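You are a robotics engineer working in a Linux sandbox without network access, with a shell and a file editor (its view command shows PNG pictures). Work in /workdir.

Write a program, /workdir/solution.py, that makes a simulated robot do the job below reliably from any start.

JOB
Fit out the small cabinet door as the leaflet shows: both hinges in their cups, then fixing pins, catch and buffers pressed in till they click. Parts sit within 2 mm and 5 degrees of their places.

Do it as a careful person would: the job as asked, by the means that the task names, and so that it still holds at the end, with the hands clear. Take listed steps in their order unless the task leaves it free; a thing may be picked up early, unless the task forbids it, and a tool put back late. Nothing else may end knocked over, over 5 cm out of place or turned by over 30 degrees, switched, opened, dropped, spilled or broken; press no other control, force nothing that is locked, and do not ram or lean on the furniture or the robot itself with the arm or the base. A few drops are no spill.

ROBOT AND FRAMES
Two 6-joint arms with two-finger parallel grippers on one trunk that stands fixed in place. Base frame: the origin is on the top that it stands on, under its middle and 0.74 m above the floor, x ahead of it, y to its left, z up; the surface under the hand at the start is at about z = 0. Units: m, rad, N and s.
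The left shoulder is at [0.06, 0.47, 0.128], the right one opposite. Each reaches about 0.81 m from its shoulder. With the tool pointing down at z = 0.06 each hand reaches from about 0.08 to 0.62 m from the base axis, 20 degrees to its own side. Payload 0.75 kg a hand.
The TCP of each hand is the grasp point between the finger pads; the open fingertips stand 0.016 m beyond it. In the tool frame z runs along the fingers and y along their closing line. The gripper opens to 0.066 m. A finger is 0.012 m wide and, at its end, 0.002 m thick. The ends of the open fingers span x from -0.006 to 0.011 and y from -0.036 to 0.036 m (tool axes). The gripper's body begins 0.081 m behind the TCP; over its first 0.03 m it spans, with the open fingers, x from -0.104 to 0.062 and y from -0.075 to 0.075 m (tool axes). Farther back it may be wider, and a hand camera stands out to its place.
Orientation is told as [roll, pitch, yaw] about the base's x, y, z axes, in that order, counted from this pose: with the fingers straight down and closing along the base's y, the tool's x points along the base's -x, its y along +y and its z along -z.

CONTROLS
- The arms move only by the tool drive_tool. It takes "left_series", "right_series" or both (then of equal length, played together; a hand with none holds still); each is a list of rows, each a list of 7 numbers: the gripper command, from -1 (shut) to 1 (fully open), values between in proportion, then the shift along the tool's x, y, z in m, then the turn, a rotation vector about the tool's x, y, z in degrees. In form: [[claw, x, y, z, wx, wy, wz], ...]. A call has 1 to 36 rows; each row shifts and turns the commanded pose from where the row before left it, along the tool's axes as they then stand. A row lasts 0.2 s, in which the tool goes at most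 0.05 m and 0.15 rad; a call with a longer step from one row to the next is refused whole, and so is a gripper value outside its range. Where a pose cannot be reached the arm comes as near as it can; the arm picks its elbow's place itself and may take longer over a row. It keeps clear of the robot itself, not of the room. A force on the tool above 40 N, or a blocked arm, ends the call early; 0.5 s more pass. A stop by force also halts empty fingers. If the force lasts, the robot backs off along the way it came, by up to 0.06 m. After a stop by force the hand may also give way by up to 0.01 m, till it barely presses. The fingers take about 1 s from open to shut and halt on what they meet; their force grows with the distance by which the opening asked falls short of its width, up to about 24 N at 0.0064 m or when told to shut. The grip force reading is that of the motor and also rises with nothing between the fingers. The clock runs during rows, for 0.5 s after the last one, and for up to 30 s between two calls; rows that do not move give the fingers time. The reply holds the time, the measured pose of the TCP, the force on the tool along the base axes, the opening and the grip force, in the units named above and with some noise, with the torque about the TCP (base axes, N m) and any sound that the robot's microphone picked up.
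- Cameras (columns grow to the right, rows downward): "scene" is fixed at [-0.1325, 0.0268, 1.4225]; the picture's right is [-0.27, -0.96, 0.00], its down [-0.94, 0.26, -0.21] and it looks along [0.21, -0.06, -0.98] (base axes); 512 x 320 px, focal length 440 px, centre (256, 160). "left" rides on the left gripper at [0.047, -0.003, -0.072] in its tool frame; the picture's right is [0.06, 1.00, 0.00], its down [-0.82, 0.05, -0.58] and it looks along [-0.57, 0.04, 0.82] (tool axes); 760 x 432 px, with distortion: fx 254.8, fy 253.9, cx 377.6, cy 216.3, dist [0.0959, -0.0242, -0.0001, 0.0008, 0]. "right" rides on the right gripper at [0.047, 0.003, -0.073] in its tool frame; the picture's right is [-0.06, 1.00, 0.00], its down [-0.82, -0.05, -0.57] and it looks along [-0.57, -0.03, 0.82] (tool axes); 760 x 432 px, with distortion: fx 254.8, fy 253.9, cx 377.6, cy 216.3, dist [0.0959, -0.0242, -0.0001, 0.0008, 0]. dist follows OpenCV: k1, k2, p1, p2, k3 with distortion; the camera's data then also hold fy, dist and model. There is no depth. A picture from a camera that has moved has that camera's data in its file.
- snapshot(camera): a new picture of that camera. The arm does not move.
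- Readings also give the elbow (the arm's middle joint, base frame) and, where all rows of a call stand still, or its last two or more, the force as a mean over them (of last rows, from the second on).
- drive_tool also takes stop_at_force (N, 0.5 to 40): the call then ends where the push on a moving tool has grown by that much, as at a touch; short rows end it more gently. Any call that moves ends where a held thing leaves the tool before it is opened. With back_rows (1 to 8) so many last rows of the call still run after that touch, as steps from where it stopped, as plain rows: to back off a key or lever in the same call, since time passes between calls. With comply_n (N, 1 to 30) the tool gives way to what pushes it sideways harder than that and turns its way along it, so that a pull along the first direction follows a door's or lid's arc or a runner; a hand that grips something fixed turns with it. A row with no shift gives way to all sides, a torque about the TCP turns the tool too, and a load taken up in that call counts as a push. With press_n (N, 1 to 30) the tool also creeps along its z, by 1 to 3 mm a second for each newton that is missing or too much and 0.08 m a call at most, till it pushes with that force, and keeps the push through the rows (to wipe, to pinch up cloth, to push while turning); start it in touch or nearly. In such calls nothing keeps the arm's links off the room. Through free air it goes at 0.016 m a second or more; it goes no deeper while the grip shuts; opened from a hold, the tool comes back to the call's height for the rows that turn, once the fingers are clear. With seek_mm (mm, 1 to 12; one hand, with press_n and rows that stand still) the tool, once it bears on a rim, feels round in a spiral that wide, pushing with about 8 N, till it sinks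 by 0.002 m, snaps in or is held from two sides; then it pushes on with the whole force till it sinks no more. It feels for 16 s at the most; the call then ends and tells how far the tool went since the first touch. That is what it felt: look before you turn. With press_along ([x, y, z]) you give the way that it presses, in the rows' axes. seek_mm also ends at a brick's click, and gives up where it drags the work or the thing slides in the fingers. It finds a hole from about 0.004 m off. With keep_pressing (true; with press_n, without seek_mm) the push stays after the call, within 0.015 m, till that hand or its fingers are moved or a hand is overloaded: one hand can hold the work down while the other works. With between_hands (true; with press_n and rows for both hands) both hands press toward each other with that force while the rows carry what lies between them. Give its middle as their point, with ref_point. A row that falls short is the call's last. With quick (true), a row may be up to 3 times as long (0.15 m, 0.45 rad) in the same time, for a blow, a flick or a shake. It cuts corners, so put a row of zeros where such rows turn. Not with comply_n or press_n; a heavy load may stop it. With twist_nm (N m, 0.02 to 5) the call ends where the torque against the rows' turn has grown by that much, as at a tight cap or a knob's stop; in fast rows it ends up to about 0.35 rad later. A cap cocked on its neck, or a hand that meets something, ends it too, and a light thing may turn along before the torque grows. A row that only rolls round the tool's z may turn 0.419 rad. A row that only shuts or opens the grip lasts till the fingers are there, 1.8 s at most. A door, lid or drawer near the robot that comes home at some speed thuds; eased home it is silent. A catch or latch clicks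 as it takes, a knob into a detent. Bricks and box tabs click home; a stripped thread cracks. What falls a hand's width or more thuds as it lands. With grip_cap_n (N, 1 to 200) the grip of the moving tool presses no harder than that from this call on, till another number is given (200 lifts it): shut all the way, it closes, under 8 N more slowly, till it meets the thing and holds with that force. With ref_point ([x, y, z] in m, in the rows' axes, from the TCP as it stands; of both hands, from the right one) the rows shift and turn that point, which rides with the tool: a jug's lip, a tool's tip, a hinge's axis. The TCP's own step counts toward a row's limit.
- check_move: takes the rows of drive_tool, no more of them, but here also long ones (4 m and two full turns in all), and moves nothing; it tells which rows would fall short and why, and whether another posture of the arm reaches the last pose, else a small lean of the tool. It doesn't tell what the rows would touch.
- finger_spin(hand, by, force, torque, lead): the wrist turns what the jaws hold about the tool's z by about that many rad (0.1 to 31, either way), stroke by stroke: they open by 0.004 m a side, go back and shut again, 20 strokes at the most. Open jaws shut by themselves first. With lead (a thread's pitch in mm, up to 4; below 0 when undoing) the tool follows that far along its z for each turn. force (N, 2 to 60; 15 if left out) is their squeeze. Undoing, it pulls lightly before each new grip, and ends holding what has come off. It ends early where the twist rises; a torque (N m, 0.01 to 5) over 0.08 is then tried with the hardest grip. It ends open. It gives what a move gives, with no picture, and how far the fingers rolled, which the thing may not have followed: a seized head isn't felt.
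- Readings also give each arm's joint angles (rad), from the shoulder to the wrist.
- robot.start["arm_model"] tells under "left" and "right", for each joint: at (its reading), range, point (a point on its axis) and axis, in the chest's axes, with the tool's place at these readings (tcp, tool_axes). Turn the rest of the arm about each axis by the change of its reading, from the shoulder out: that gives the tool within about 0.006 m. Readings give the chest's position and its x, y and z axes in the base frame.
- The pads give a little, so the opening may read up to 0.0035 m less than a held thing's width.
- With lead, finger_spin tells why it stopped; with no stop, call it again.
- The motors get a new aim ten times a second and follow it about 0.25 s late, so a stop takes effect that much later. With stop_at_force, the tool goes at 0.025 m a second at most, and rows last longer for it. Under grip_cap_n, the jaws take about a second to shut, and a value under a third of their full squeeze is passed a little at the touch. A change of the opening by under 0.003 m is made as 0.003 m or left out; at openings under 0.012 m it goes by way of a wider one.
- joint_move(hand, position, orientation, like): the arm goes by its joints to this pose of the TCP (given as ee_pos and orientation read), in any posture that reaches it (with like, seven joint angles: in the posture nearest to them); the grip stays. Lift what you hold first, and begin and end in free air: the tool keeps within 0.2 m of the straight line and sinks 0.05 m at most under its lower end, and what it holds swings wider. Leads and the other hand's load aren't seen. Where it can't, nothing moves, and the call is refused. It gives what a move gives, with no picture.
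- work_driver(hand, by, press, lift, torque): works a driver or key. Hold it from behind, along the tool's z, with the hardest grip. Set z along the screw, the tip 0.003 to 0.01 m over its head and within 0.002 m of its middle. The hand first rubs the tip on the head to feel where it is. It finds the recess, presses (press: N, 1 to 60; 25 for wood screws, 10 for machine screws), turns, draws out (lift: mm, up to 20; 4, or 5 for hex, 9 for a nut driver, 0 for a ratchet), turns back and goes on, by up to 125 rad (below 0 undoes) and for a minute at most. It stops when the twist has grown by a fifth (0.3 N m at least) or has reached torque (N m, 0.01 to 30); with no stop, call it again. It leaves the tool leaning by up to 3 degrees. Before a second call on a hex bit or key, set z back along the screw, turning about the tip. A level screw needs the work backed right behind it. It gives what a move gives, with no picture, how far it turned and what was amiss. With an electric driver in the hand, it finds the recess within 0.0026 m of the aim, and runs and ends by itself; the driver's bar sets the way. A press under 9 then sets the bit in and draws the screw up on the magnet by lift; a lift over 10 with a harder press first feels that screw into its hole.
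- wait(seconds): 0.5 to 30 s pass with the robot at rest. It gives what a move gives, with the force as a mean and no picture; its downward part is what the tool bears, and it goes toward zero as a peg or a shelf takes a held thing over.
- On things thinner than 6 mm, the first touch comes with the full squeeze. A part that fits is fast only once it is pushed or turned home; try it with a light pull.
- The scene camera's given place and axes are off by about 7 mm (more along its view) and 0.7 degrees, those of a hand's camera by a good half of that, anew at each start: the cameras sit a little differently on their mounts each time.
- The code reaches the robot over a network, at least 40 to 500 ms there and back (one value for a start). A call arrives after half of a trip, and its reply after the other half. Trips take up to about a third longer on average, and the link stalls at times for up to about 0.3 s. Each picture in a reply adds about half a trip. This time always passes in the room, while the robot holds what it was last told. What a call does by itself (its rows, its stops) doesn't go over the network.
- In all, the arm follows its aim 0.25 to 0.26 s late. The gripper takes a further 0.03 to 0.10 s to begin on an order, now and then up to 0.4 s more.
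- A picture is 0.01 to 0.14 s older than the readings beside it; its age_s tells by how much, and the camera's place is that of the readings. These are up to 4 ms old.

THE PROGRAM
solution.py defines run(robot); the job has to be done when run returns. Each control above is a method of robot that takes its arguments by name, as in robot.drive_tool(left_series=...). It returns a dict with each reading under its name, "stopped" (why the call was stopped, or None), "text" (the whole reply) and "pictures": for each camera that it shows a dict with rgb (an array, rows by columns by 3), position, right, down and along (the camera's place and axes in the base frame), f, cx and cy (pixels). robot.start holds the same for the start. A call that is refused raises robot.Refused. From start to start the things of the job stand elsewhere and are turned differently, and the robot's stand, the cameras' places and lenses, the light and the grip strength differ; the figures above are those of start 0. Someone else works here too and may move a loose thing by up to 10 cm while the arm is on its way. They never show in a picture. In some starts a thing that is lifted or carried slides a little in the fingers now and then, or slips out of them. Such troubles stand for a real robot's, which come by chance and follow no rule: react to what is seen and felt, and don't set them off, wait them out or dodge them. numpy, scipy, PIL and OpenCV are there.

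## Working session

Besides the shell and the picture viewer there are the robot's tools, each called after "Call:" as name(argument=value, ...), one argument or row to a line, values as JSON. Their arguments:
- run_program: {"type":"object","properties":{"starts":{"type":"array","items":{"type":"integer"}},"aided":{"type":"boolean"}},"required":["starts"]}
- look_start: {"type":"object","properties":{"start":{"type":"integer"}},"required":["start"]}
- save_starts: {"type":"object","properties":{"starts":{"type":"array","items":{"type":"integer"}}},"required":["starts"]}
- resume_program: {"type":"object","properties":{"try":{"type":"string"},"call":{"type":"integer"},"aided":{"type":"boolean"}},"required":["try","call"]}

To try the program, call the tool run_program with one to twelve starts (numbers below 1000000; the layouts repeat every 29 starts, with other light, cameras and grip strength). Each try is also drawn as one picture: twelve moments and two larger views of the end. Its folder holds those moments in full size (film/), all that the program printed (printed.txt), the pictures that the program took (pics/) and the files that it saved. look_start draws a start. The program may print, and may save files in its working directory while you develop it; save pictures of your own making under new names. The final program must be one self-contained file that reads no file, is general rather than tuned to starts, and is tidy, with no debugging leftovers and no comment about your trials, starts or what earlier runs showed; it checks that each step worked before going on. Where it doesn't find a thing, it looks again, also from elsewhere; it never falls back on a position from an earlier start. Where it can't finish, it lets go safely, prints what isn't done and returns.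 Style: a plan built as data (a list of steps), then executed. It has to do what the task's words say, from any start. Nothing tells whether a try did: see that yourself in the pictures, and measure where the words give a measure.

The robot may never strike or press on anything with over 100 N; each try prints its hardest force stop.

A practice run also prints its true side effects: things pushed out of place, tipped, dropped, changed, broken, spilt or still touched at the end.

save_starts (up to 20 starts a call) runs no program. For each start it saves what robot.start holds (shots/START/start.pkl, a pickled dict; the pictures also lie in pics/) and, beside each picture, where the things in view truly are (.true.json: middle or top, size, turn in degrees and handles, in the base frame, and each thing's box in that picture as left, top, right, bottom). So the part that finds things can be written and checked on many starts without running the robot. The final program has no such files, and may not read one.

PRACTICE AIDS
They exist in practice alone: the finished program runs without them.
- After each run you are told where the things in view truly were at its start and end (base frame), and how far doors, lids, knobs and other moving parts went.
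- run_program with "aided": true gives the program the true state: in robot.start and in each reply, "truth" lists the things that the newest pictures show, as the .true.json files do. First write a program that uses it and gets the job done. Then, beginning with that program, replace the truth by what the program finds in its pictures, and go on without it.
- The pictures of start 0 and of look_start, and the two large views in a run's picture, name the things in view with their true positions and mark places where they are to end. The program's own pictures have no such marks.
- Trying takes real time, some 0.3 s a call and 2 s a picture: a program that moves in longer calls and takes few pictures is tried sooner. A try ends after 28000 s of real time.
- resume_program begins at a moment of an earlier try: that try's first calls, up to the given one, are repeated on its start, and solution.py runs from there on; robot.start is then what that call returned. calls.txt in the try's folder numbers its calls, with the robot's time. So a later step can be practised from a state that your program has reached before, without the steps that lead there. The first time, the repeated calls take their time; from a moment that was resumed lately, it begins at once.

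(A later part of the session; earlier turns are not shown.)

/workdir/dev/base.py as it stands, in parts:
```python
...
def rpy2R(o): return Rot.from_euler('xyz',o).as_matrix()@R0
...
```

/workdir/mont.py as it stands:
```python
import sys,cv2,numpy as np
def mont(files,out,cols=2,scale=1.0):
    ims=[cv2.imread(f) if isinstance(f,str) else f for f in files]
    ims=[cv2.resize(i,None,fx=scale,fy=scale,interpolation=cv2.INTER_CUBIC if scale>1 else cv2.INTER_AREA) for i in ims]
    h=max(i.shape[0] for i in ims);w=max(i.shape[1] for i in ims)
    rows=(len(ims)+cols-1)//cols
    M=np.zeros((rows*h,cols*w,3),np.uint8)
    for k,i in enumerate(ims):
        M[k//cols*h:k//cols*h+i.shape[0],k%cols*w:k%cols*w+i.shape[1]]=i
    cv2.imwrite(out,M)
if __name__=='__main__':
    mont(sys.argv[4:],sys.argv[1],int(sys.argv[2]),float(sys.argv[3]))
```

```bash
cd /workdir; cat > dev/kin.py <<'E'
import numpy as np
from scipy.spatial.transform import Rotation as Rot
def rot(v):
    import cv2
    return cv2.Rodrigues(np.asarray(v,float))[0]
class Kin:
    def __init__(s,start,h):
        m=start['arm_model'][h]; use=[0,1,3,4,5,6]
        C=np.array(start['chest axes']).T; c=np.array(start['chest position'])
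        s.q0=np.array(m['at'])[use]; s.lim=np.array(m['range'])[use]
        s.pt=np.array(m['point'])[use]@C.T+c; s.ax=np.array(m['axis'])[use]@C.T; s.ax/=np.linalg.norm(s.ax,axis=1)[:,None]
        s.p0=C@m['tcp']+c; U,_,V=np.linalg.svd(C@np.array(m['tool_axes']).T); s.R0=U@V
    def fk(s,q):
        R=np.eye(3);t=np.zeros(3);A=[];P=[]
        for i in range(6):
            A.append(R@s.ax[i]);P.append(R@s.pt[i]+t)
            Q=rot(s.ax[i]*(q[i]-s.q0[i])); t=t+R@(s.pt[i]-Q@s.pt[i]); R=R@Q
        p=R@s.p0+t;A=np.array(A);P=np.array(P)
        return p,R@s.R0,np.vstack([np.cross(A,p-P).T,A.T])
    def ik(s,p,R,q):
        q=np.array(q,float)
        for i in range(40):
            a,B,J=s.fk(q); e=np.r_[p-a,Rot.from_matrix(R@B.T).as_rotvec()]
            if np.abs(e).max()<1e-6:break
            q+=np.linalg.solve(J.T@J+1e-6*np.eye(6),J.T@e)
        return q
E
cat > an1.py <<'E'
import sys;sys.path.insert(0,'dev')
from base import *;from kin import *
np.set_printoptions(precision=1,suppress=True,linewidth=200)
st=pickle.load(open('shots/1/start.pkl','rb'));L=pickle.load(open('runs/005_start1/log.pkl','rb'))
h='left';K=Kin(st,h);qp=None
print(K.pt.round(4).tolist(),K.ax.round(3).tolist(),K.q0.tolist())
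for i,(n,kw,o) in enumerate(L):
    if n=='drive_tool' and h+'_series' in kw:
        qr=np.array(o[h+'_joint angles'])[[0,1,3,4,5,6]]
        p,R=np.array(o[h+'_ee_pos']),rpy2R(o[h+'_orientation'])
        q=K.ik(p,R,qr);qc=K.ik(*o['cmd'][h],qr)
        if qp is not None and (i%2==0 or i>185): print(i,'p-cmd',(p-o['cmd'][h][0])*1e3,'dq',(q-qp)*1e3,'qc-q',(qc-q)*1e3,'F',o[h+'_wrist_force'], 'tau',(K.fk(q)[2].T@np.r_[o[h+'_wrist_force'],o[h+'_ft_torque']])*10) 
        qp=q
E
python3 an1.py | cut -c1-200
```

```text
[[0.06, 0.47, 0.08], [0.06, 0.47, 0.128], [0.0983, 0.47, 0.4315], [0.2983, 0.47, 0.4347], [0.3983, 0.47, 0.4362], [0.397, 0.4702, 0.3315]] [[0.0, 0.0, -1.0], [0.0, 1.0, 0.0], [0.0, 1.0, 0.0], [-1.0, 0
120 p-cmd [-1.1  3.5 -6.1] dq [ -1.    6.3 -11.8   2.1   1.   -1.3] qc-q [  3.1  -1.  -19.2  -1.9   6.3   3. ] F [-2.7, 4.1, -1.4] tau [ 0.1  4.2 15.3 -0.3  8.6 -0.1]
122 p-cmd [-1.9  2.3 -5.1] dq [-2.4  1.5 -5.  -0.   3.5 -2.4] qc-q [  0.1  -2.2 -13.9  -1.8   2.3   0. ] F [-1.9, 4.1, -2.1] tau [-3.2  7.3 16.1 -1.4  7.6  0.2]
124 p-cmd [-2.2  2.5 -5.7] dq [-3.5  4.3 -7.2 -0.4  0.9 -3.4] qc-q [ -0.2  -1.4 -17.2  -1.7   4.7  -0.3] F [-3.4, 3.0, -0.3] tau [ 5.  -0.2 11.1  1.8  8.   0.1]
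126 p-cmd [-2.2  3.1 -6.6] dq [-4.8  3.6 -5.8 -1.5  0.4 -6.6] qc-q [  0.1  -0.2 -22.   -0.6   8.1   1.8] F [-3.0, 4.2, -1.1] tau [ 0.3  3.  15.1  0.1  9.2  0.1]
128 p-cmd [ 0.4  1.7 -6.2] dq [ 0.1  0.7 -1.4  0.   0.7  0.1] qc-q [ 3.1 -9.1 -7.2 -0.5  2.2  4.8] F [-2.8, 2.4, -1.5] tau [ 4.3  5.6 12.7  1.9  6.5 -0.1]
130 p-cmd [ 2.3  0.5 -6.4] dq [ 4.2 -0.2  0.9  0.1 -0.8  4.2] qc-q [  5.2 -16.3   3.   -0.6  -0.8   4.9] F [-0.5, -0.7, 0.4] tau [ 3.6 -1.7 -1.9  1.2 -0.6  0. ]
132 p-cmd [ 2.4  0.1 -9.3] dq [ 4.9  0.7  5.2 -1.1 -1.5  6.1] qc-q [  4.8 -25.    6.1  -0.3  -3.5   4.4] F [1.9, -2.5, -0.2] tau [-0.6  2.2 -6.4 -0.5 -5.4 -0.2]
134 p-cmd [  2.4   0.3 -11.8] dq [ 4.  -0.7  6.2 -2.  -1.   5.2] qc-q [  5.  -31.5   7.3  -0.1  -6.4   4.7] F [3.3, -2.8, 1.1] tau [ -5.4  -3.6 -12.8  -2.8  -7.3   0. ]
136 p-cmd [  2.2   0.7 -16.1] dq [ 3.6  0.6  6.1 -0.8 -1.3  4.7] qc-q [  5.5 -38.3   2.6  -1.   -2.9   5.4] F [2.6, -5.0, 1.0] tau [  2.8  -3.1 -16.4   0.5 -10.1  -0.4]
138 p-cmd [  2.1   0.9 -17.9] dq [ 3.8 -3.9  7.   0.2 -3.1  3.8] qc-q [  6.1 -41.4   0.8  -2.2  -1.9   6.3] F [3.4, -4.6, 0.6] tau [ -1.6  -1.5 -15.7  -0.7 -10.5  -0.1]
140 p-cmd [ -1.8   1.1 -16.9] dq [-0.6 -0.3 -0.2 -0.   0.5 -0.6] qc-q [ -1.1 -33.1  -8.3  -2.3  -1.1  -0.9] F [0.0, -0.2, -0.6] tau [ 0.2  2.5  1.2  0.1 -0.5  0.3]
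142 p-cmd [ -0.5  -1.1 -16.9] dq [-1.  -1.1  1.8  0.4  1.3 -1. ] qc-q [ -1.4 -41.7   4.4  -2.   -5.2   0.7] F [1.9, -4.5, 0.7] tau [  3.5  -2.1 -13.8   1.2  -8.8   0.1]
144 p-cmd [ -0.9  -0.5 -17.6] dq [-2.7 -7.7 11.9 -0.5 -6.1 -1.6] qc-q [ -1.7 -38.6  -3.2  -1.5   1.2  -0.7] F [2.6, -4.5, 0.7] tau [  1.1  -1.7 -14.5   0.7  -9.2   0.1]
146 p-cmd [ -1.2  -0.6 -17.4] dq [-0.2 -7.4 12.5 -0.  -5.  -0.2] qc-q [ -2.5 -38.3  -3.4  -1.3   1.1  -1.5] F [3.4, -5.0, 0.6] tau [ -0.5  -1.2 -16.7  -0.2 -10.9   0. ]
148 p-cmd [ -0.9  -0.9 -16.6] dq [-2.8 -5.2  6.1 -0.1 -0.8 -2.8] qc-q [ -2.4 -39.1   0.2  -1.1  -1.6  -1.5] F [2.7, -5.1, -0.4] tau [  2.2   3.4 -12.7   1.  -10.1   0.2]
150 p-cmd [ -0.3   2.4 -15.3] dq [-0.8  0.1 -4.7  1.4  1.2 -0. ] qc-q [  3.6 -27.9 -11.6  -2.5   2.2   3.8] F [-1.1, 1.4, -1.6] tau [ 0.6  5.7  8.3  0.2  2.4 -0. ]
152 p-cmd [ -0.3   3.2 -11.7] dq [ 2.8 -0.7 -5.2  1.   0.6  0.7] qc-q [  4.5 -15.5 -17.2  -2.3   6.6   5.6] F [-1.4, 2.5, -1.6] tau [-0.8  5.8 11.3 -0.   4.8 -0.1]
154 p-cmd [-0.6  3.2 -7.2] dq [ 1.5  0.8 -9.4 -0.   3.5  1.5] qc-q [  3.5  -5.1 -17.   -1.4   6.    3.3] F [-2.6, 3.8, -1.6] tau [ 0.6  5.3 15.6  0.3  8.3 -0.1]
156 p-cmd [-0.4  2.7 -5.7] dq [  3.    6.5 -11.1   0.    4.5   3. ] qc-q [  3.   -4.5 -12.7  -1.    3.1   2.8] F [-2.5, 3.8, -1.2] tau [ 0.9  3.5 14.  -0.3  8.  -0.7]
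158 p-cmd [ 0.2  3.  -6.9] dq [ 0.9  6.3 -7.4  0.   1.1  0.9] qc-q [  4.5  -5.3 -15.4  -1.1   6.7   4.3] F [-3.2, 4.1, -1.6] tau [ 1.9  5.3 16.9  0.9  9.4  0.3]
160 p-cmd [-0.7  2.5 -5.8] dq [ 3.2  4.1 -8.9  0.   4.8  3.2] qc-q [  2.2  -4.4 -13.1  -1.2   3.4   2. ] F [-3.5, 4.2, -1.1] tau [ 3.1  3.1 15.8  1.5  9.8  0.2]
162 p-cmd [-0.5 -1.3 -7.9] dq [-0.9  0.9 -0.7  0.4  1.7 -1. ] qc-q [ -1.8 -18.2   0.6  -1.6   1.6  -1.9] F [0.3, -0.3, 0.6] tau [-0.6 -3.7 -3.9 -0.4 -1.9  0.2]
164 p-cmd [ -1.1   0.2 -11.7] dq [-0.2  0.  -0.4  0.4  2.3 -0.2] qc-q [ -0.9 -19.5 -10.4  -2.2   6.8  -0.9] F [0.0, -0.3, -1.5] tau [ 0.8  6.   3.1  0.  -1.2 -0.1]
166 p-cmd [ -1.7   1.5 -13.7] dq [-0.3  0.6 -5.   0.2  5.3 -1.4] qc-q [ -0.6 -21.  -15.   -2.    4.7   0.4] F [-1.7, 2.9, -1.8] tau [-0.8  5.9 12.1  0.   5.2  0.3]
168 p-cmd [ -1.1   2.1 -15. ] dq [-2.   0.7 -5.8  0.4  7.  -1.1] qc-q [  1.7 -23.3 -16.   -2.8   4.1   1.8] F [-1.0, 2.2, -1.3] tau [-1.4  4.3  8.7 -0.6  3.8 -0. ]
170 p-cmd [ -0.7   1.8 -11.8] dq [-0.3  0.5 -2.  -0.   1.6 -0.3] qc-q [  1.9 -21.9  -7.3  -2.3  -4.1   2.9] F [-0.3, -0.1, -0.6] tau [1.1 3.4 2.7 0.5 0.9 0.3]
172 p-cmd [ 0.5 -0.3 -7.9] dq [ 1.2 -0.4  0.5 -1.1 -5.   0.3] qc-q [  0.9 -20.4   3.7  -0.7  -4.7   1.6] F [1.4, -2.3, 1.1] tau [ 0.3 -3.1 -8.6  0.2 -4.2 -0.1]
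174 p-cmd [ 0.3  0.4 -7.9] dq [-0.7 -0.6  8.3 -0.  -7.7 -0.7] qc-q [  1.4 -18.2   0.4  -0.7  -3.6   2.1] F [0.8, -2.3, 1.4] tau [ 2.4 -4.9 -9.2  0.8 -3.9  0. ]
176 p-cmd [ 0.5  0.4 -7.4] dq [ 0.1  0.5  6.  -0.2 -7.5  0.1] qc-q [  2.3 -16.2  -0.8  -2.   -1.    3.3] F [1.4, -3.3, 1.7] tau [  2.7  -6.  -12.9   1.5  -6.1  -0.1]
178 p-cmd [ 0.3  0.7 -6.5] dq [-0.5  0.6  6.9  0.4 -5.5 -0.6] qc-q [  2.3 -14.6  -0.1  -2.   -3.2   3.3] F [1.1, -2.4, 2.3] tau [  1.4  -9.1 -12.6   0.8  -4.4   0.2]
180 p-cmd [ 0.4  0.7 -5.5] dq [-0.1  0.5  5.8  0.  -6.2 -0.1] qc-q [  2.1 -11.7  -1.1  -1.1  -1.3   1.9] F [0.1, -1.1, 0.7] tau [ 2.4 -1.9 -3.4  1.1 -0.8 -0.2]
182 p-cmd [ -0.7   2.3 -10. ] dq [ 0.2  1.8 -2.3 -0.4  7.7  0.2] qc-q [  2.  -14.3 -12.7  -1.2   3.6   1.8] F [-1.3, 2.3, -1.2] tau [-0.5  4.2  9.4  0.2  4.4 -0.1]
187 p-cmd [-3.6  2.2 -6.5] dq [ -15.5  262.6 -258.8   59.    -4.6  911.3] qc-q [ -4.3  -0.9 -19.9   0.2   6.9  -1.2] F [-3.5, 4.7, -1.3] tau [ 3.5  5.1 18.   0.6 10.8 -0.3]
189 p-cmd [-0.2  1.5 -5.1] dq [  -20.5    76.9  -219.    -84.8   450.6 -1164.6] qc-q [ 1.5 -6.5 -8.6 -0.2  0.8 -8.2] F [-1.8, 5.0, -2.5] tau [-5.6  8.  16.1 -1.5  7.7  0.2]
191 p-cmd [-1.2  2.8 -5.5] dq [  68.9  232.  -230.4   56.8 -101.  1479.8] qc-q [ -0.5  -3.9 -13.    2.7  -1.    1.4] F [-2.9, 6.5, -1.4] tau [-2.6  7.6 18.2 -0.9 12.8  0.3]
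193 p-cmd [ -1.4   0.1 -14.3] dq [ -12.6 -574.9  787.1  -14.  -461.2 -697.7] qc-q [ -5.6 -34.1  -1.4   5.8  -5.5  -3.6] F [1.6, -3.9, 1.6] tau [  1.9  -4.8 -15.6   0.4  -7.6  -0.1]
195 p-cmd [-0.3  2.1 -6. ] dq [ 100.8  291.8 -576.5  -28.   166.  -400.9] qc-q [ 1.3 -4.8 -9.6 -0.8 -2.8 -5.2] F [-2.6, 6.6, -2.9] tau [-1.1  9.5 22.6  0.4 14.2 -0.1]
197 p-cmd [-1.2 -2.4 -1.4] dq [-163.2   91.1   42.8   66.   191.9 1297. ] qc-q [-5.6 -6.9  6.7  1.6 -1.1 -0.9] F [-0.6, 0.1, 0.4] tau [ 2.2 -2.7 -0.9  1.   0.1 -0. ]
199 p-cmd [  2.   -3.5 -18.9] dq [  71.4 -114.9   25.3  -26.    41.3 -982.9] qc-q [ -1.1 -46.4   7.3   3.2  -0.8  -9.7] F [2.3, -3.4, 0.3] tau [ -1.8  -0.2 -10.2  -1.   -9.   -0.2]
201 p-cmd [ -1.8   3.  -20.2] dq [ 106.7  -53.2  403.2  -12.8 -558.9  375.9] qc-q [ -0.4 -38.7  -6.8  -1.8  -0.7   4.1] F [2.5, -4.6, 0.1] tau [ -2.9  -2.  -15.7  -1.1  -9.6   0.2]
203 p-cmd [-1.4  1.3 -7.3] dq [-125.9  340.1 -885.8  -11.   948.   392.4] qc-q [ -4.3  -0.2 -26.9   7.7  10.2   1.2] F [-3.7, 7.3, -3.3] tau [-1.8 10.6 19.4 -0.6 13.7 -0. ]
205 p-cmd [  1.9   2.4 -23. ] dq [ 165.6  -69.5  171.5   29.  -286.7  195.7] qc-q [  5.7 -31.9 -23.1  -1.6   4.3   3.3] F [3.3, -5.9, 2.1] tau [ -5.3  -7.4 -17.2  -2.4 -12.2  -0.5]
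207 p-cmd [ -0.9  -1.2 -22. ] dq [ -119.5   -51.7   137.4    -2.8   -85.1 -1312.7] qc-q [ -3.3 -41.9  -4.2   1.2   0.7  -2.6] F [3.5, -6.2, 1.1] tau [ -2.   -3.4 -17.3  -0.9 -13.5   0.1]
209 p-cmd [ -1.1   1.1 -14.3] dq [   68.2  -541.8   989.9   -10.5 -1079.3 -2431.6] qc-q [ -3.9 -28.5  -4.6  10.6  -1.3  -7.8] F [1.2, -4.2, -0.4] tau [  2.1   3.1 -10.2   0.5  -5.3   0. ]
211 p-cmd [ -2.3   0.8 -17.7] dq [ -24.3 -166.7  -58.8 -120.3  358.4  625. ] qc-q [ -6.7 -28.1 -19.6   6.3   6.3  -6.4] F [0.0, 0.0, -1.7] tau [-0.1  6.   5.8  0.5  0.9  0.2]
213 p-cmd [-0.4 -1.8 -1.6] dq [-207.    97.8  170.4  475.5 -428.3 -514.2] qc-q [-4.9 -8.4  6.3 10.5 -2.6 -5.5] F [-0.2, -0.8, 2.0] tau [ 2.9 -7.2 -8.1  0.8 -1.4 -0.3]
215 p-cmd [-1.2  4.1 -7. ] dq [  51.1   98.9 -318.9 -408.5  362.5  871.4] qc-q [  1.6   1.4 -22.5   4.2  10.4   0.1] F [-2.2, 3.2, -2.1] tau [-0.   6.7 16.9  0.5  7.5  0.2]
217 p-cmd [  0.3   1.7 -19.4] dq [ 83.3 -44.2 -13.5 -92.7  81.3  54. ] qc-q [  1.6 -32.5 -14.3   2.8   0.3   3. ] F [1.1, 0.6, -3.1] tau [-5.3 12.1 10.5 -1.   1.6  0.2]
219 p-cmd [-1.2  4.6 -4.4] dq [ 211.2   81.7   -5.  -343.6  -99.5  778.2] qc-q [ -0.4   1.1  -9.7  -4.8 -12.6   4.5] F [-0.5, 3.9, -1.1] tau [-5.5  3.8 14.5  1.1  8.3  0.1]
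221 p-cmd [-1.7 -0.6 -9.9] dq [ -302.6   -49.3   168.6   583.9  -124.  -1986.8] qc-q [ -6.2 -22.7   0.4   7.6  -2.7  -3.9] F [0.9, -2.5, 0.1] tau [ 2.7 -0.6 -8.3  0.3 -4.7 -0.5]
223 p-cmd [-1.5  2.  -8.3] dq [  10.6   56.3 -328.1  127.1  178.9    4.5] qc-q [ -4.1  -3.7 -16.3  11.3   4.7  -4.3] F [-1.1, 3.5, -1.6] tau [-3.7  4.2 13.3 -2.2  6.6 -0. ]
225 p-cmd [  0.3  -1.5 -16.6] dq [  26.5  -18.8  111.6 -135.9 -170.8  253.6] qc-q [ -1.  -33.7   2.    0.3  -8.7   2.5] F [2.7, -4.4, 1.2] tau [ -0.5  -1.7 -16.1   0.3  -8.8  -0. ]
227 p-cmd [-2.9  1.6 -9.6] dq [ 261.1  212.6 -165.8 -558.9  149.  1315.7] qc-q [ -6.4  -9.6 -14.2   8.4   1.8  -9.8] F [-0.8, 4.2, -0.4] tau [-4.3  0.6 11.7  0.9  7.1 -0.1]
229 p-cmd [ -1.8   0.1 -14.4] dq [ -215.9  -193.9   348.5   653.   -211.5 -1559. ] qc-q [ -5.2 -29.2  -4.    5.7   2.9  -1.7] F [2.1, -3.6, -1.3] tau [-1.5  4.5 -8.9 -0.5 -7.  -0.3]
231 p-cmd [-3.3  4.4 -7.6] dq [-65.3  30.1 -15.7 -55.8 -71.9 114.5] qc-q [  0.5  -2.9 -15.2  -5.9  -5.6  16.6] F [-2.1, 3.3, -0.3] tau [ 0.6  2.4 13.6  0.   7.5  0.1]
233 p-cmd [  2.2  -0.8 -13.8] dq [ 132.5 -263.8   45.4 -415.4  128.8 1057.9] qc-q [  6.5 -29.5  -2.4  -9.1  -0.2  17.6] F [1.9, -2.1, -1.4] tau [-2.4  7.3 -1.1 -0.4 -3.   0.2]
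```

```bash
cd /workdir; python3 - <<'E'
import pickle,cv2
from mont import mont
L=pickle.load(open('/workdir/runs/005_start1/log.pkl','rb'))
ims=[list(o['pictures'].values())[0]['rgb'][:,:,::-1] for n,kw,o in L if n=='snapshot']
L=pickle.load(open('/workdir/runs/005_start12/log.pkl','rb'))
im2=[list(o['pictures'].values())[0]['rgb'][:,:,::-1] for n,kw,o in L if n=='snapshot']
mont([ims[i] for i in (0,1,2,14,27,40)]+[im2[i] for i in (3,15,28,30,42,45)],'v/a.png',3,0.8)
E
```

```text
(no output)
```

View /workdir/v/a.png

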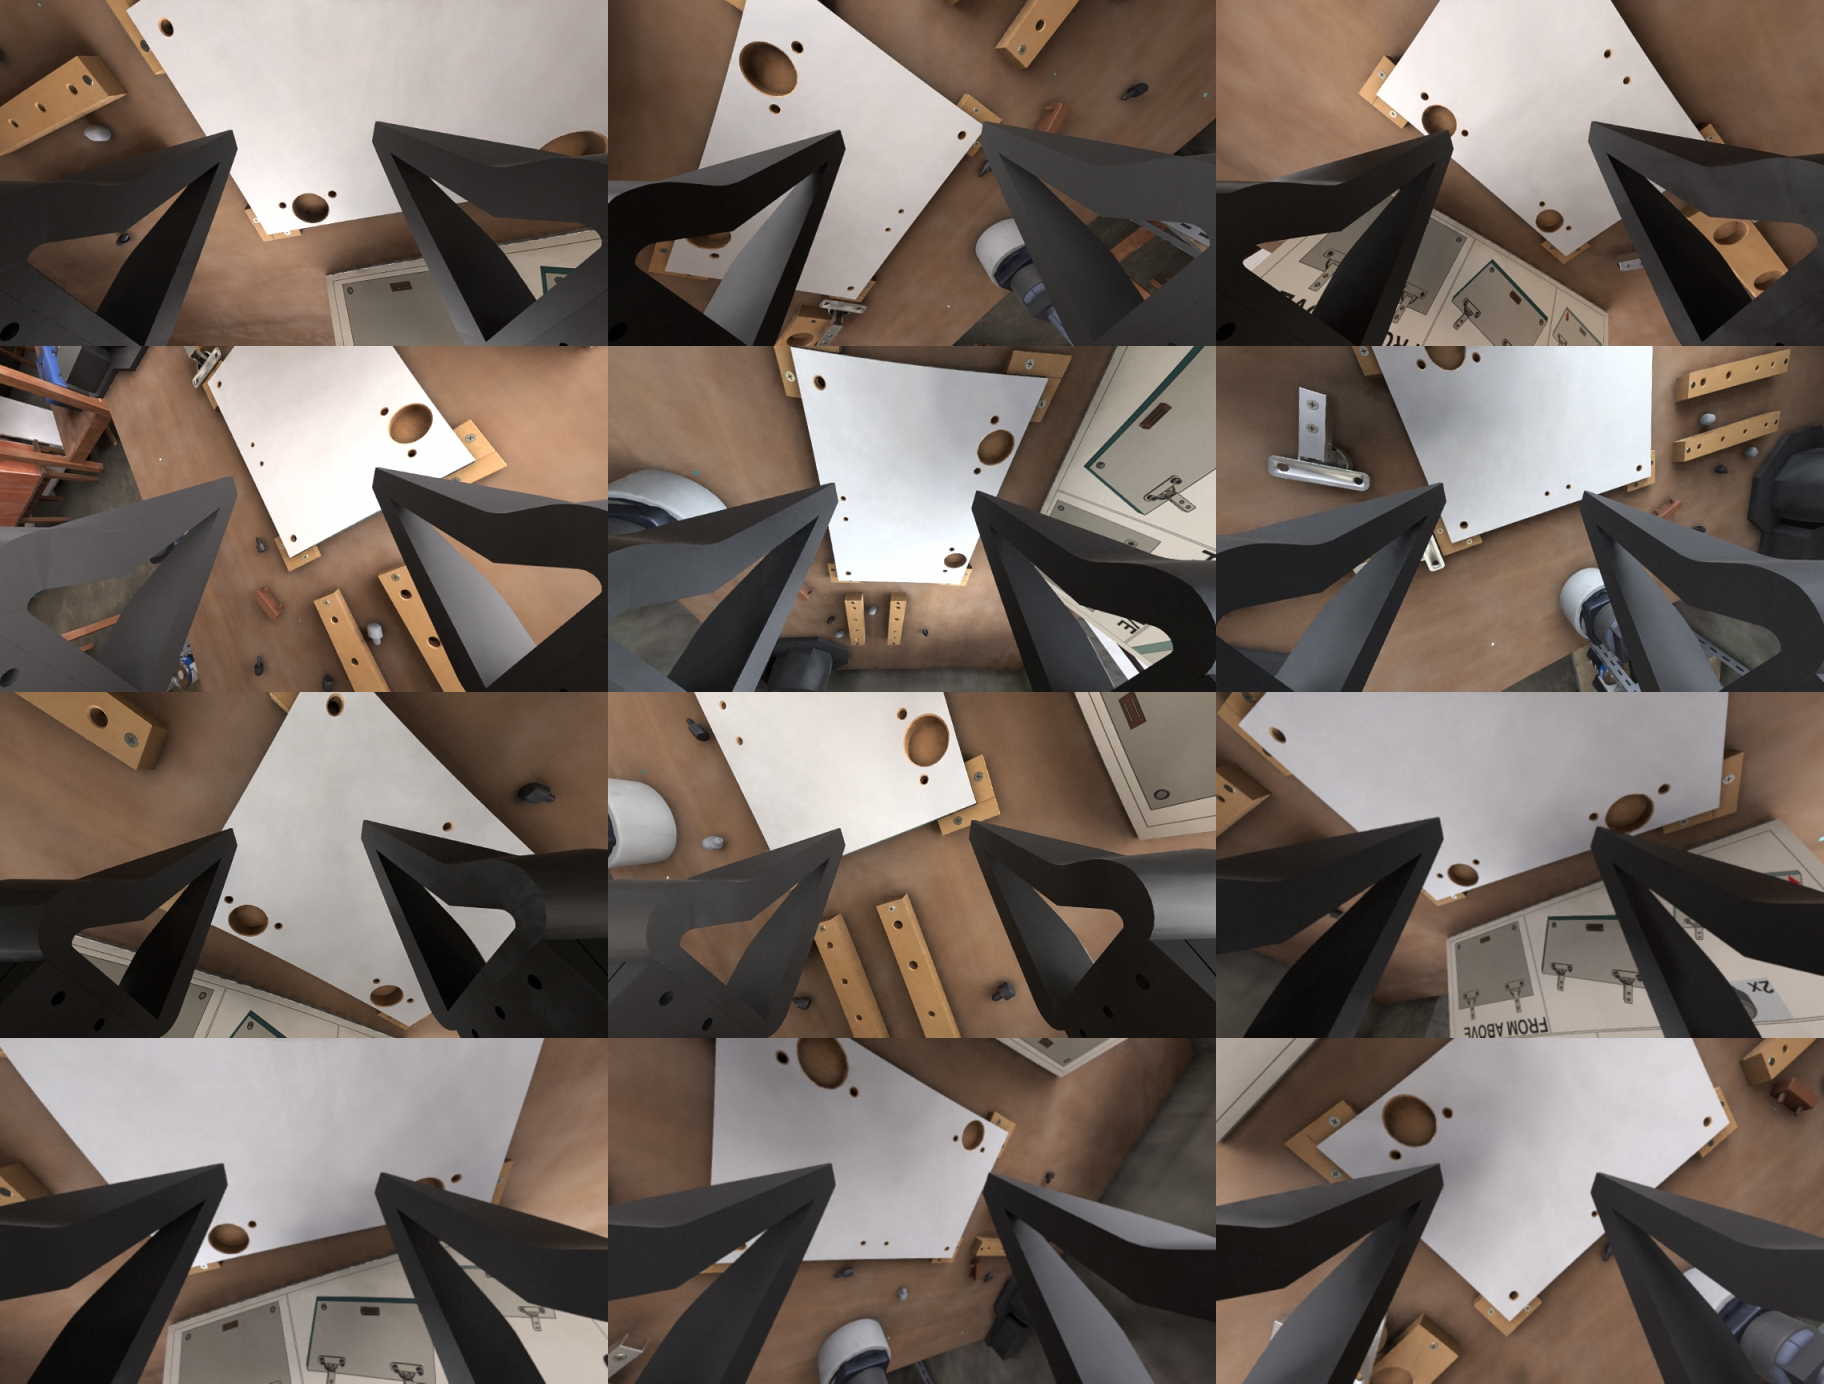

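View /workdir/runs/005_start12/film.png

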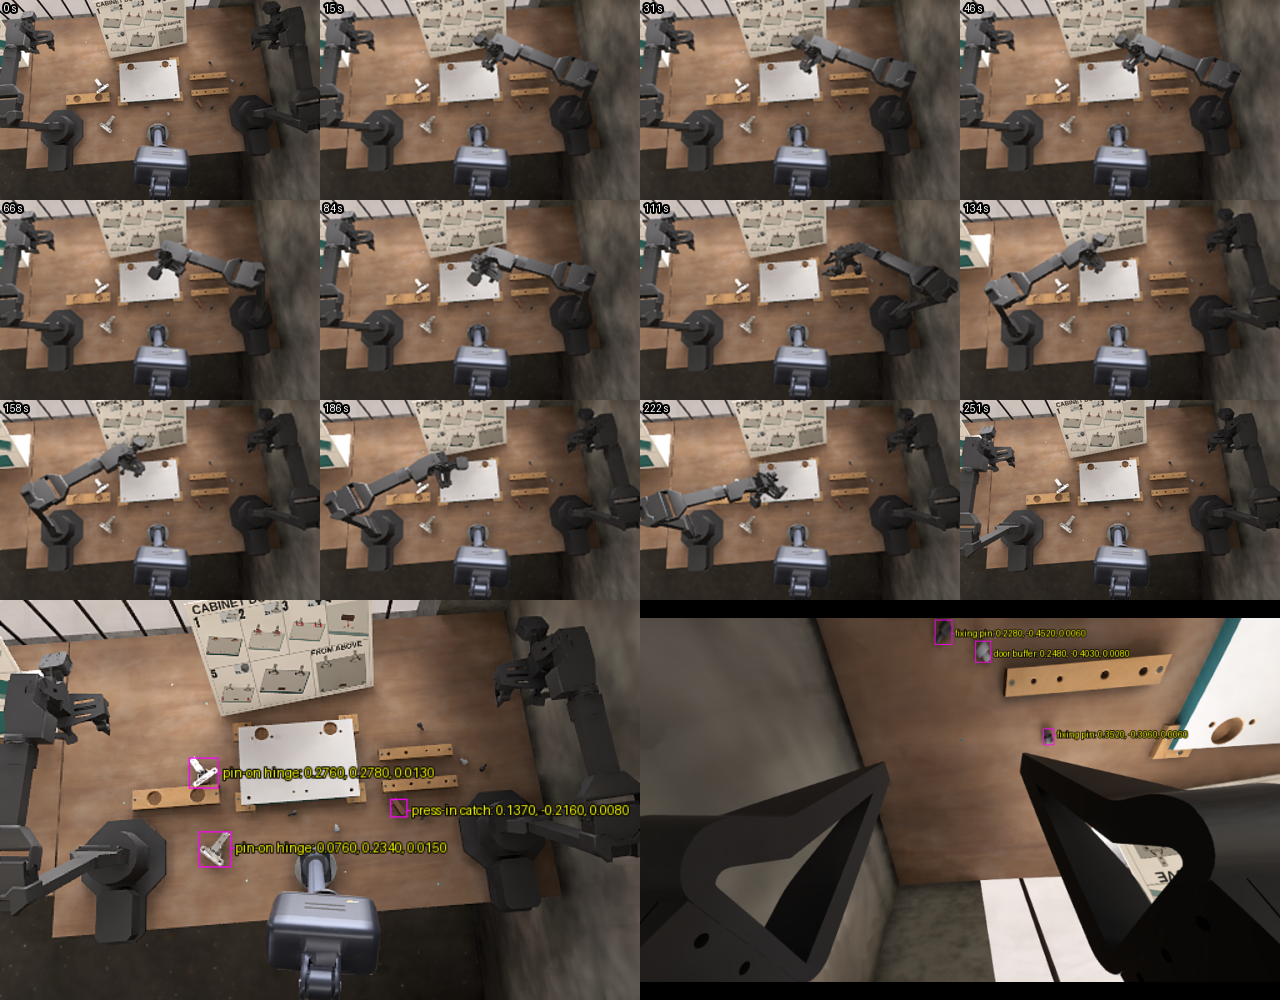

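```bash
cd /workdir; cat > dev/vis0.py <<'E'
import numpy as np,cv2
from scipy.ndimage import map_coordinates
def rot(v): return cv2.Rodrigues(np.asarray(v,float))[0]
def rvec(R): return cv2.Rodrigues(R)[0].ravel()
class Cam:
    def __init__(s,p):
        s.rgb=p['rgb'];s.f=np.array([p['f'],p.get('fy',p['f'])]);s.c=np.array([p['cx'],p['cy']]);s.d=np.array(p.get('dist',np.zeros(5)),float)
        U,_,V=np.linalg.svd(np.array([p['right'],p['down'],p['along']]).T);s.R=U@V;s.p=np.array(p['position'],float)
        s.R_read,s.p_read=s.R.copy(),s.p.copy()
    def proj(s,P,R=None,p=None):
        R=s.R if R is None else R;p=s.p if p is None else p
        X=(P-p)@R;z=np.maximum(X[...,2],1e-3);x=X[...,0]/z;y=X[...,1]/z;r2=x*x+y*y
        bad=(r2>3.4)|(X[...,2]<0.01);r2=np.minimum(r2,3.4)
        k1,k2,p1,p2,k3=s.d;k=1+r2*(k1+r2*(k2+r2*k3))
        uv=np.stack([x*k+2*p1*x*y+p2*(r2+2*x*x),y*k+p1*(r2+2*y*y)+2*p2*x*y],-1)*s.f+s.c
        uv[bad]=-1e3
        return uv
    def top(s,x0,x1,y0,y1,z,res):
        xs=np.arange(x1,x0,-res);ys=np.arange(y1,y0,-res)
        P=np.stack([*np.meshgrid(xs,ys,indexing='ij'),np.full((len(xs),len(ys)),z)],-1)
        uv=s.proj(P).astype(np.float32)
        return cv2.remap(s.rgb,uv[...,0],uv[...,1],cv2.INTER_LINEAR)
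def door_pts(holes):
    P=[];N=[];I=[]
    for t in np.linspace(-1,1,60)[1:-1]:
        for sg in(-1,1):
            P.append([sg*.105,t*.15,0]);N.append([sg,0,0]);I.append(-1 if sg>0 else -2)
    for t in np.linspace(-1,1,42)[1:-1]:
        for sg in(-1,1):
            P.append([t*.105,sg*.15,0]);N.append([0,sg,0]);I.append(-3 if sg>0 else -4)
    for k,(x,y,r) in enumerate(holes):
        for a in np.arange(0,6.283,6.2832/(32 if r>.01 else 12)):
            n=np.array([np.cos(a),np.sin(a),0]);P.append(np.array([x,y,0])+r*n);N.append(-n);I.append(k)
    return np.array(P),np.array(N,float),np.array(I)
def edges(cam,P,N,reach):
    uv=cam.proj(P);T=np.cross([0,0,1],N);t=cam.proj(P+T*5e-4)-uv;n=np.stack([t[:,1],-t[:,0]],1);n/=np.linalg.norm(n,axis=1)[:,None]+1e-9
    n*=np.sign(np.sum(n*(cam.proj(P+N*5e-4)-uv),1))[:,None]
    s=np.arange(-reach-3,reach+3.01,.5);S=(uv[:,None]+s[None,:,None]*n[:,None]).astype(np.float32)
    im=cv2.remap(cam.rgb.astype(np.float32),S[...,0],S[...,1],cv2.INTER_LINEAR,borderValue=(np.nan,)*3)
    lo=im.min(2);hi=im.max(2);sat=(hi-lo)/(hi+8)
    g=(lo[:,4:-8]-lo[:,8:-4])
    ok=(sat[:,:-12]<.2)&(sat[:,12:]>.27)&(lo[:,:-12]>80)&(lo[:,12:]<.75*lo[:,:-12])
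    sc=np.where(ok,g,0);sc=np.nan_to_num(sc);k=sc.argmax(1);r=np.arange(len(P));good=(sc[r,k]>15)&(k>0)&(k<g.shape[1]-1)
    k=np.clip(k,1,g.shape[1]-2);a,b,c=g[r,k-1],g[r,k],g[r,k+1];good&=(b>=a)&(b>=c)
    off=s[6:-6][k]+.5*np.clip(.5*(a-c)/(a-2*b+c-1e-6),-.5,.5)
    good&=np.isfinite(off)
    return uv+n*off[:,None],n,good
def fit(cam,P,N,reaches=(30,20,12,6,3,3)):
    for reach in reaches:
        m,n,g=edges(cam,P,N,reach);m,n,Q=m[g],n[g],P[g]
        for it in range(4):
            r=np.sum((cam.proj(Q)-m)*n,1)
            J=np.stack([(np.sum((cam.proj(Q,rot(e[3:])@cam.R,cam.p+e[:3])-m)*n,1)-r)/1e-5 for e in np.eye(6)*1e-5],1)
            w=1/(1+(r/(reach/(2+it*1.5)))**2)
            H=J.T@(J*w[:,None])+np.diag([1/.03**2]*3+[1/.1**2]*3)*(reach/3)**2
            d=-np.linalg.solve(H,J.T@(w*r));cam.p=cam.p+d[:3];cam.R=rot(d[3:])@cam.R
    return g,r,np.sqrt(np.diag(np.linalg.inv(H)))*.3,m,n
E
cat > an2.py <<'E'
import sys;sys.path.insert(0,'dev')
import pickle;from vis0 import *;from mont import mont
np.set_printoptions(precision=1,suppress=True,linewidth=200)
L=pickle.load(open('runs/005_start1/log.pkl','rb'))
P,N,I=door_pts([]);P=P+[.28,.025,.018];tops=[]
for n,kw,o in L:
    if n!='snapshot':continue
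    c=Cam(o['pictures'][kw['camera']]);g,r,sd,_,_=fit(c,P,N)
    if sd[:3].max()<4e-4 and len(set(I[g]))==4 and np.median(abs(r))<.3:
        print(kw,g.sum(),np.median(abs(r)).round(2),(c.p-c.p_read)*1e3,np.degrees(rvec(c.R@c.R_read.T)),sd*1e3)
        tops.append(c.top(.28-.125,.28+.125,.025-.17,.025+.17,.018,.00025))
T=np.array(tops,np.float32);T[T.max(3)-T.min(3)<12]*=1
ok=(T.max(3)>110)|((T.max(3)-T.min(3))>15)
T[~ok]=np.nan;M=np.nan_to_num(np.nanmedian(T,0)).astype(np.uint8);cv2.imwrite('v/a.png',M[:,:,::-1])
m=(M.min(2)<135).astype(np.uint8)
for c in cv2.findContours(m[85:-85,85:-85],cv2.RETR_EXTERNAL,cv2.CHAIN_APPROX_NONE)[0]:
    if len(c)>30:
        (u,v),(a,b),_=cv2.fitEllipse(c);print('%.1f %.1f d %.1f %.1f'%(125-(v+85)/4,170-(u+85)/4,a/4,b/4))
E
python3 an2.py 2>&1 | grep -v -i warn
```

```text
{'camera': 'right'} 148 0.05 [-2.4 -2.8  1.8] [-0.7 -0.2 -4.9] [0.2 0.1 0.1 0.4 0.8 0.3]
{'camera': 'right'} 116 0.05 [2.2 1.6 1.8] [-1.   0.1 -5. ] [0.2 0.1 0.1 0.4 0.8 0.3]
{'camera': 'right'} 108 0.07 [-1.8 -0.9  2. ] [-0.6  0.5 -5. ] [0.2 0.1 0.1 0.3 1.  0.3]
{'camera': 'right'} 109 0.06 [-2.4 -3.7  1.1] [-0.5  1.4 -4.9] [0.3 0.2 0.1 0.7 1.3 0.4]
{'camera': 'right'} 108 0.08 [0.9 0.9 2.3] [-0.5  1.1 -5. ] [0.3 0.1 0.2 0.5 1.3 0.4]
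{'camera': 'right'} 135 0.06 [ 2.5 -7.  -2.3] [ 0.2  3.4 -4.1] [0.4 0.2 0.2 0.7 1.3 0.4]
{'camera': 'right'} 98 0.05 [ 1.1 -6.8 -1.8] [ 0.6  3.4 -4. ] [0.3 0.1 0.2 0.4 1.4 0.4]
{'camera': 'right'} 111 0.09 [ 2.4 -2.9 -2. ] [ 0.3  3.6 -3.8] [0.4 0.1 0.2 0.4 1.4 0.5]
{'camera': 'left'} 84 0.06 [0.3 4.4 0.5] [-0.   2.   2.8] [0.3 0.3 0.1 1.  1.  0.5]
{'camera': 'left'} 132 0.08 [ 3.3  6.4 -0.2] [0.4 0.9 2.7] [0.3 0.2 0.1 0.6 1.1 0.3]
{'camera': 'left'} 102 0.04 [6.4 1.4 0. ] [-1.   2.2  2.9] [0.2 0.2 0.1 0.6 0.8 0.3]
{'camera': 'left'} 135 0.09 [ 5.6  4.5 -1.9] [-0.9  1.7  3. ] [0.3 0.2 0.2 0.8 1.2 0.3]
{'camera': 'left'} 105 0.05 [ 5.4  1.4 -0.9] [-1.2  1.9  2.9] [0.4 0.1 0.1 0.5 1.5 0.3]
{'camera': 'left'} 99 0.05 [ 5.9  1.4 -0.3] [-1.   2.1  2.8] [0.2 0.1 0.  0.5 0.9 0.3]
{'camera': 'left'} 101 0.06 [ 5.8  1.6 -0.3] [-1.2  2.   2.8] [0.3 0.1 0.1 0.5 1.3 0.3]
-87.2 -129.7 d 8.2 9.2
-87.5 129.7 d 9.1 9.6
-81.4 -16.0 d 5.9 6.5
-81.4 15.9 d 5.9 6.6
71.8 -115.9 d 7.1 7.5
71.7 -64.0 d 7.3 7.5
71.6 63.9 d 8.1 8.3
71.5 116.0 d 8.7 9.0
80.0 147.3 d 1.4 3.6
84.3 143.5 d 1.8 2.3
89.2 147.1 d 3.1 4.3
82.9 -89.9 d 35.8 35.9
82.6 90.1 d 37.3 37.7
```

View /workdir/v/a.png

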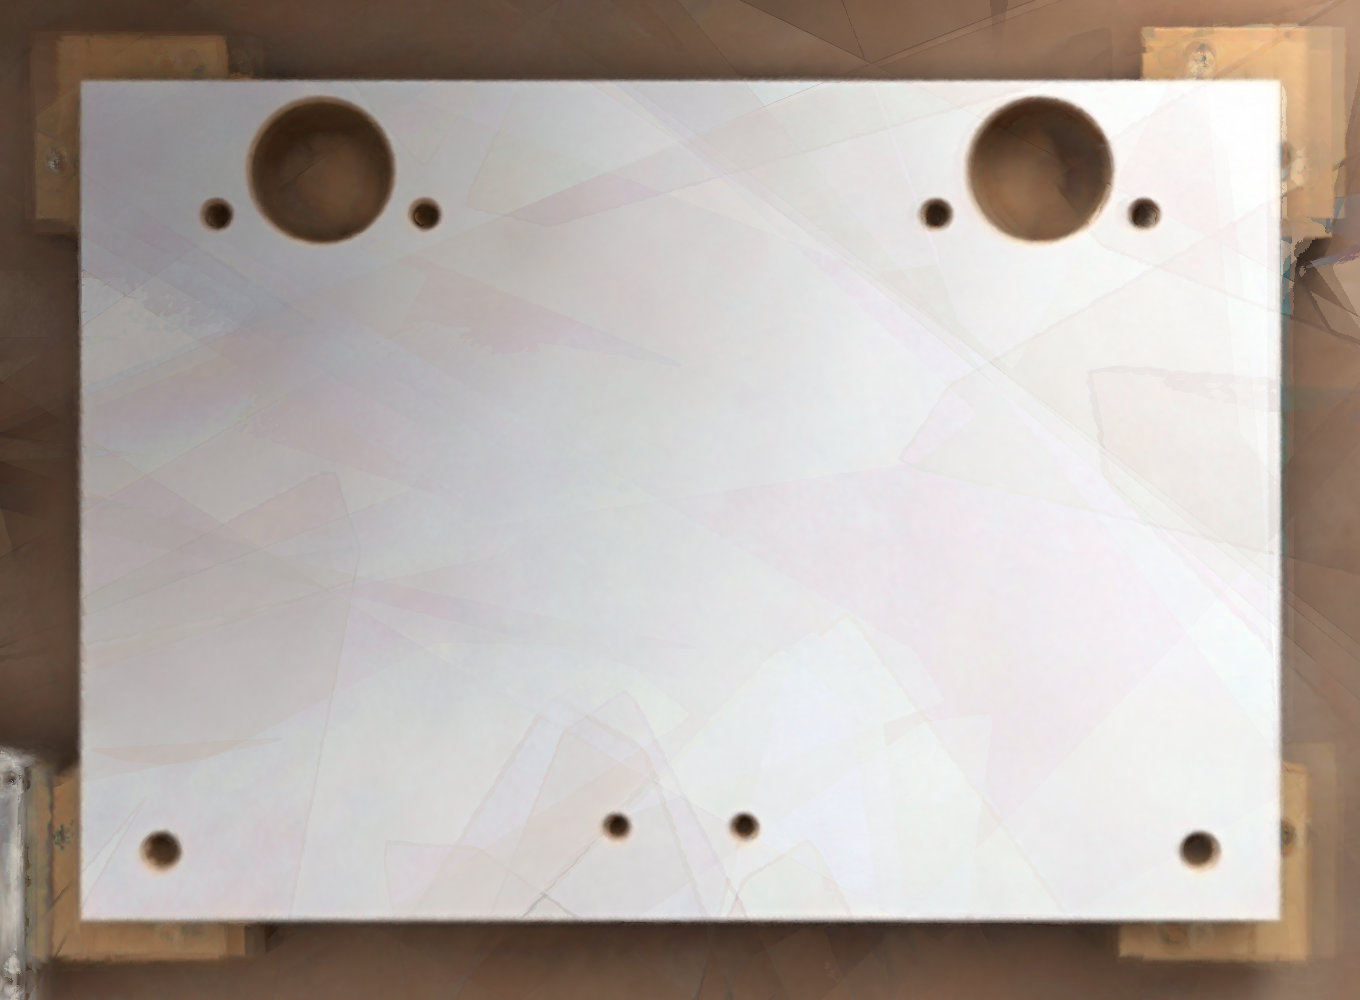

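```bash
cd /workdir; cat > an3.py <<'E'
import sys;sys.path.insert(0,'dev')
import pickle;from vis0 import *;from kin import Kin;from base import rpy2R
np.set_printoptions(precision=2,suppress=True,linewidth=200)
H=[(.0825,s*.09,.0183) for s in(1,-1)]+[(.0715,y,.0042) for y in(.116,.064,-.064,-.116)]+[(-.0815,s*.016,.0038) for s in(1,-1)]+[(-.0875,s*.13,.0052) for s in(1,-1)]
out={};acc={k:[] for k in range(10)}
for st,door in((1,[.28,.025,.018]),(12,[.28,.025,.018])):
  L=pickle.load(open(f'runs/005_start{st}/log.pkl','rb'))
  for n,kw,o in L:
      for t in o.get('truth',[]):
          if t['name']=='small cabinet door': door=np.array(t['centre'])+[0,0,.009]
  P,N,I=door_pts(H);P=P+door;print(st,door)
  for n,kw,o in L:
    if n!='snapshot':continue
    c=Cam(o['pictures'][kw['camera']]);g,r,sd,m,nn=fit(c,P,N)
    if sd[:3].max()<5e-4 and g.sum()>80 and np.median(abs(r))<.25:
        out.setdefault((st,kw['camera']),[]).append((o['read'],c.p,c.R,c.p_read,c.R_read,sd,o['cmd']))
        sc=np.sum((c.proj(P[g]+N[g]*1e-3)-c.proj(P[g]))*nn,1)
        for k in range(10):
            j=(I[g]==k)&(sc>1.2)&(abs(r)<1.5)
            acc[k]+=list(np.c_[N[g][j,:2],(r/sc)[j]])
for k in acc:
    a=np.array(acc[k]);x=np.linalg.lstsq(np.c_[-a[:,:2],np.ones(len(a))],a[:,2],rcond=None)[0];print(k,len(a),np.array(H[k])*1e3+x)
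pickle.dump(out,open('cal.pkl','wb'));print({k:len(v) for k,v in out.items()})
E
python3 an3.py
cat > an4.py <<'E'
import sys;sys.path.insert(0,'dev')
import pickle;from vis0 import *;from kin import Kin;from base import rpy2R
np.set_printoptions(precision=2,suppress=True,linewidth=200)
out=pickle.load(open('cal.pkl','rb'))
for (st,h),D in out.items():
    K=Kin(pickle.load(open(f'shots/{st}/start.pkl','rb')),h)
    rows=[];ys=[]
    for rd,p,R,pr,Rr,sd,cmd in D:
        pt,Rt=np.array(rd[h+'_ee_pos']),rpy2R(rd[h+'_orientation']);q=K.ik(pt,Rt,np.array(rd[h+'_joint angles'])[[0,1,3,4,5,6]])
        _,_,J=K.fk(q);J=J.copy();J[:3]+=np.cross(J[3:].T,pr-pt).T
        y=np.r_[p-pr,rvec(R@Rr.T)]
        M=np.zeros((6,6));M[:3,:3]=Rt;M[3:,3:]=Rt
        B=np.zeros((6,6));B[:3,:3]=np.eye(3);B[3:,3:]=np.eye(3);B[:3,3:]=np.cross(np.eye(3),pr-K.pt[1]).T
        wc=pt-Rt[:,2]*.2;com=pt-Rt[:,2]*.12-Rt[:,0]*.02
        G=np.array([(J[:3,j]+np.cross(J[3:,j],com-pr))[2] for j in range(6)])
        d=K.ik(*cmd[h],q)-q
        rows.append(dict(J=J,M=M,B=B,G=J*G*3,D=J*np.clip((d-[0,-.02,-.008,0,0,0])/[.004,.018,.012,.006,.006,.006],-1,1)));ys.append(y)
    W=np.r_[1,1,1,.2,.2,.2]
    for keys in('J','JM','JMB','JMBG','JMBGD'):
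        A=np.vstack([np.hstack([r[k] for k in keys])*W[:,None] for r in rows]);y=np.concatenate([y*W for y in ys])
        x=np.linalg.solve(A.T@A+1e-4*np.eye(A.shape[1]),A.T@y);res=(y-A@x).reshape(-1,6)/W
        print(st,h,keys,'rms mm',res[:,:3].std(0)*1e3,'deg',np.degrees(res[:,3:].std(0)))
        if keys in('JM','JMBGD'):print('    ',(x*1e3).round(0).astype(int).reshape(-1,6).tolist())
E
python3 an4.py
```

```text
1 [0.28 0.03 0.02]
12 [0.28 0.03 0.02]
0 722 [82.53 89.96 18.3 ]
1 861 [ 82.67 -90.06  18.27]
2 261 [ 71.5  116.02   3.86]
3 234 [71.59 63.91  3.71]
4 278 [ 71.65 -64.1    3.75]
5 312 [  71.67 -116.07    3.74]
6 186 [-81.6   15.9    3.24]
7 228 [-81.64 -16.04   3.3 ]
8 97 [-87.58 129.82   4.67]
9 163 [ -87.59 -130.      4.84]
{(1, 'right'): 18, (1, 'left'): 22, (12, 'right'): 21, (12, 'left'): 22}
1 right J rms mm [1.68 2.11 0.51] deg [0.1  0.21 0.05]
1 right JM rms mm [0.69 0.28 0.21] deg [0.06 0.12 0.06]
     [[-8, 0, 1, 6, 11, 39], [-2, 1, -2, 2, -2, 40]]
1 right JMB rms mm [0.48 0.19 0.23] deg [0.05 0.13 0.07]
1 right JMBG rms mm [0.47 0.21 0.22] deg [0.04 0.12 0.07]
1 right JMBGD rms mm [0.47 0.2  0.23] deg [0.04 0.12 0.07]
     [[-2, -12, 9, 14, 16, 43], [-3, 1, -2, 2, -3, 40], [4, -1, -3, -8, -5, -2], [0, -1, 7, -9, 6, 22], [0, 0, 0, 0, 0, 0]]
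1 left J rms mm [1.85 2.87 0.85] deg [0.36 0.29 0.1 ]
1 left JM rms mm [0.45 0.57 0.45] deg [0.1  0.12 0.11]
     [[-16, -6, 2, 26, 12, 16], [2, 1, 2, -2, 7, -13]]
1 left JMB rms mm [0.36 0.44 0.18] deg [0.08 0.08 0.04]
1 left JMBG rms mm [0.36 0.44 0.19] deg [0.08 0.08 0.03]
1 left JMBGD rms mm [0.34 0.43 0.15] deg [0.08 0.08 0.04]
     [[-3, -17, 1, 18, 12, 21], [2, 1, 2, 1, 9, -19], [3, 0, -1, 1, 7, 3], [0, -1, -4, -2, -1, -17], [0, 0, 0, 0, 0, 0]]
12 right J rms mm [3.45 1.9  0.69] deg [0.38 0.23 0.23]
12 right JM rms mm [0.59 0.44 0.65] deg [0.12 0.13 0.08]
     [[-27, 5, -7, 41, 30, -24], [4, 2, -8, 2, -5, -16]]
12 right JMB rms mm [0.48 0.32 0.26] deg [0.05 0.12 0.06]
12 right JMBG rms mm [0.47 0.28 0.26] deg [0.05 0.12 0.05]
12 right JMBGD rms mm [0.45 0.26 0.23] deg [0.05 0.12 0.05]
     [[-7, 0, 4, 42, 29, -13], [4, 1, -9, -1, -4, -14], [6, -2, -3, -2, -2, -7], [0, 3, 5, 7, 5, 22], [0, 0, 1, 0, 0, -1]]
12 left J rms mm [3.11 2.68 1.1 ] deg [0.27 0.3  0.33]
12 left JM rms mm [1.32 1.06 1.16] deg [0.27 0.19 0.17]
     [[13, -8, 9, 2, -31, 58], [-5, -3, 8, -2, 3, -69]]
12 left JMB rms mm [1.11 0.77 0.99] deg [0.26 0.14 0.17]
12 left JMBG rms mm [1.09 0.77 0.9 ] deg [0.27 0.15 0.15]
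12 left JMBGD rms mm [1.07 0.75 0.86] deg [0.28 0.15 0.16]
     [[-2, 0, -40, 5, -19, 52], [-5, -2, 6, -6, -1, -58], [-9, -1, -4, 1, 3, 2], [0, -1, -29, -18, 33, -34], [0, 0, 0, -1, -1, -1]]
```

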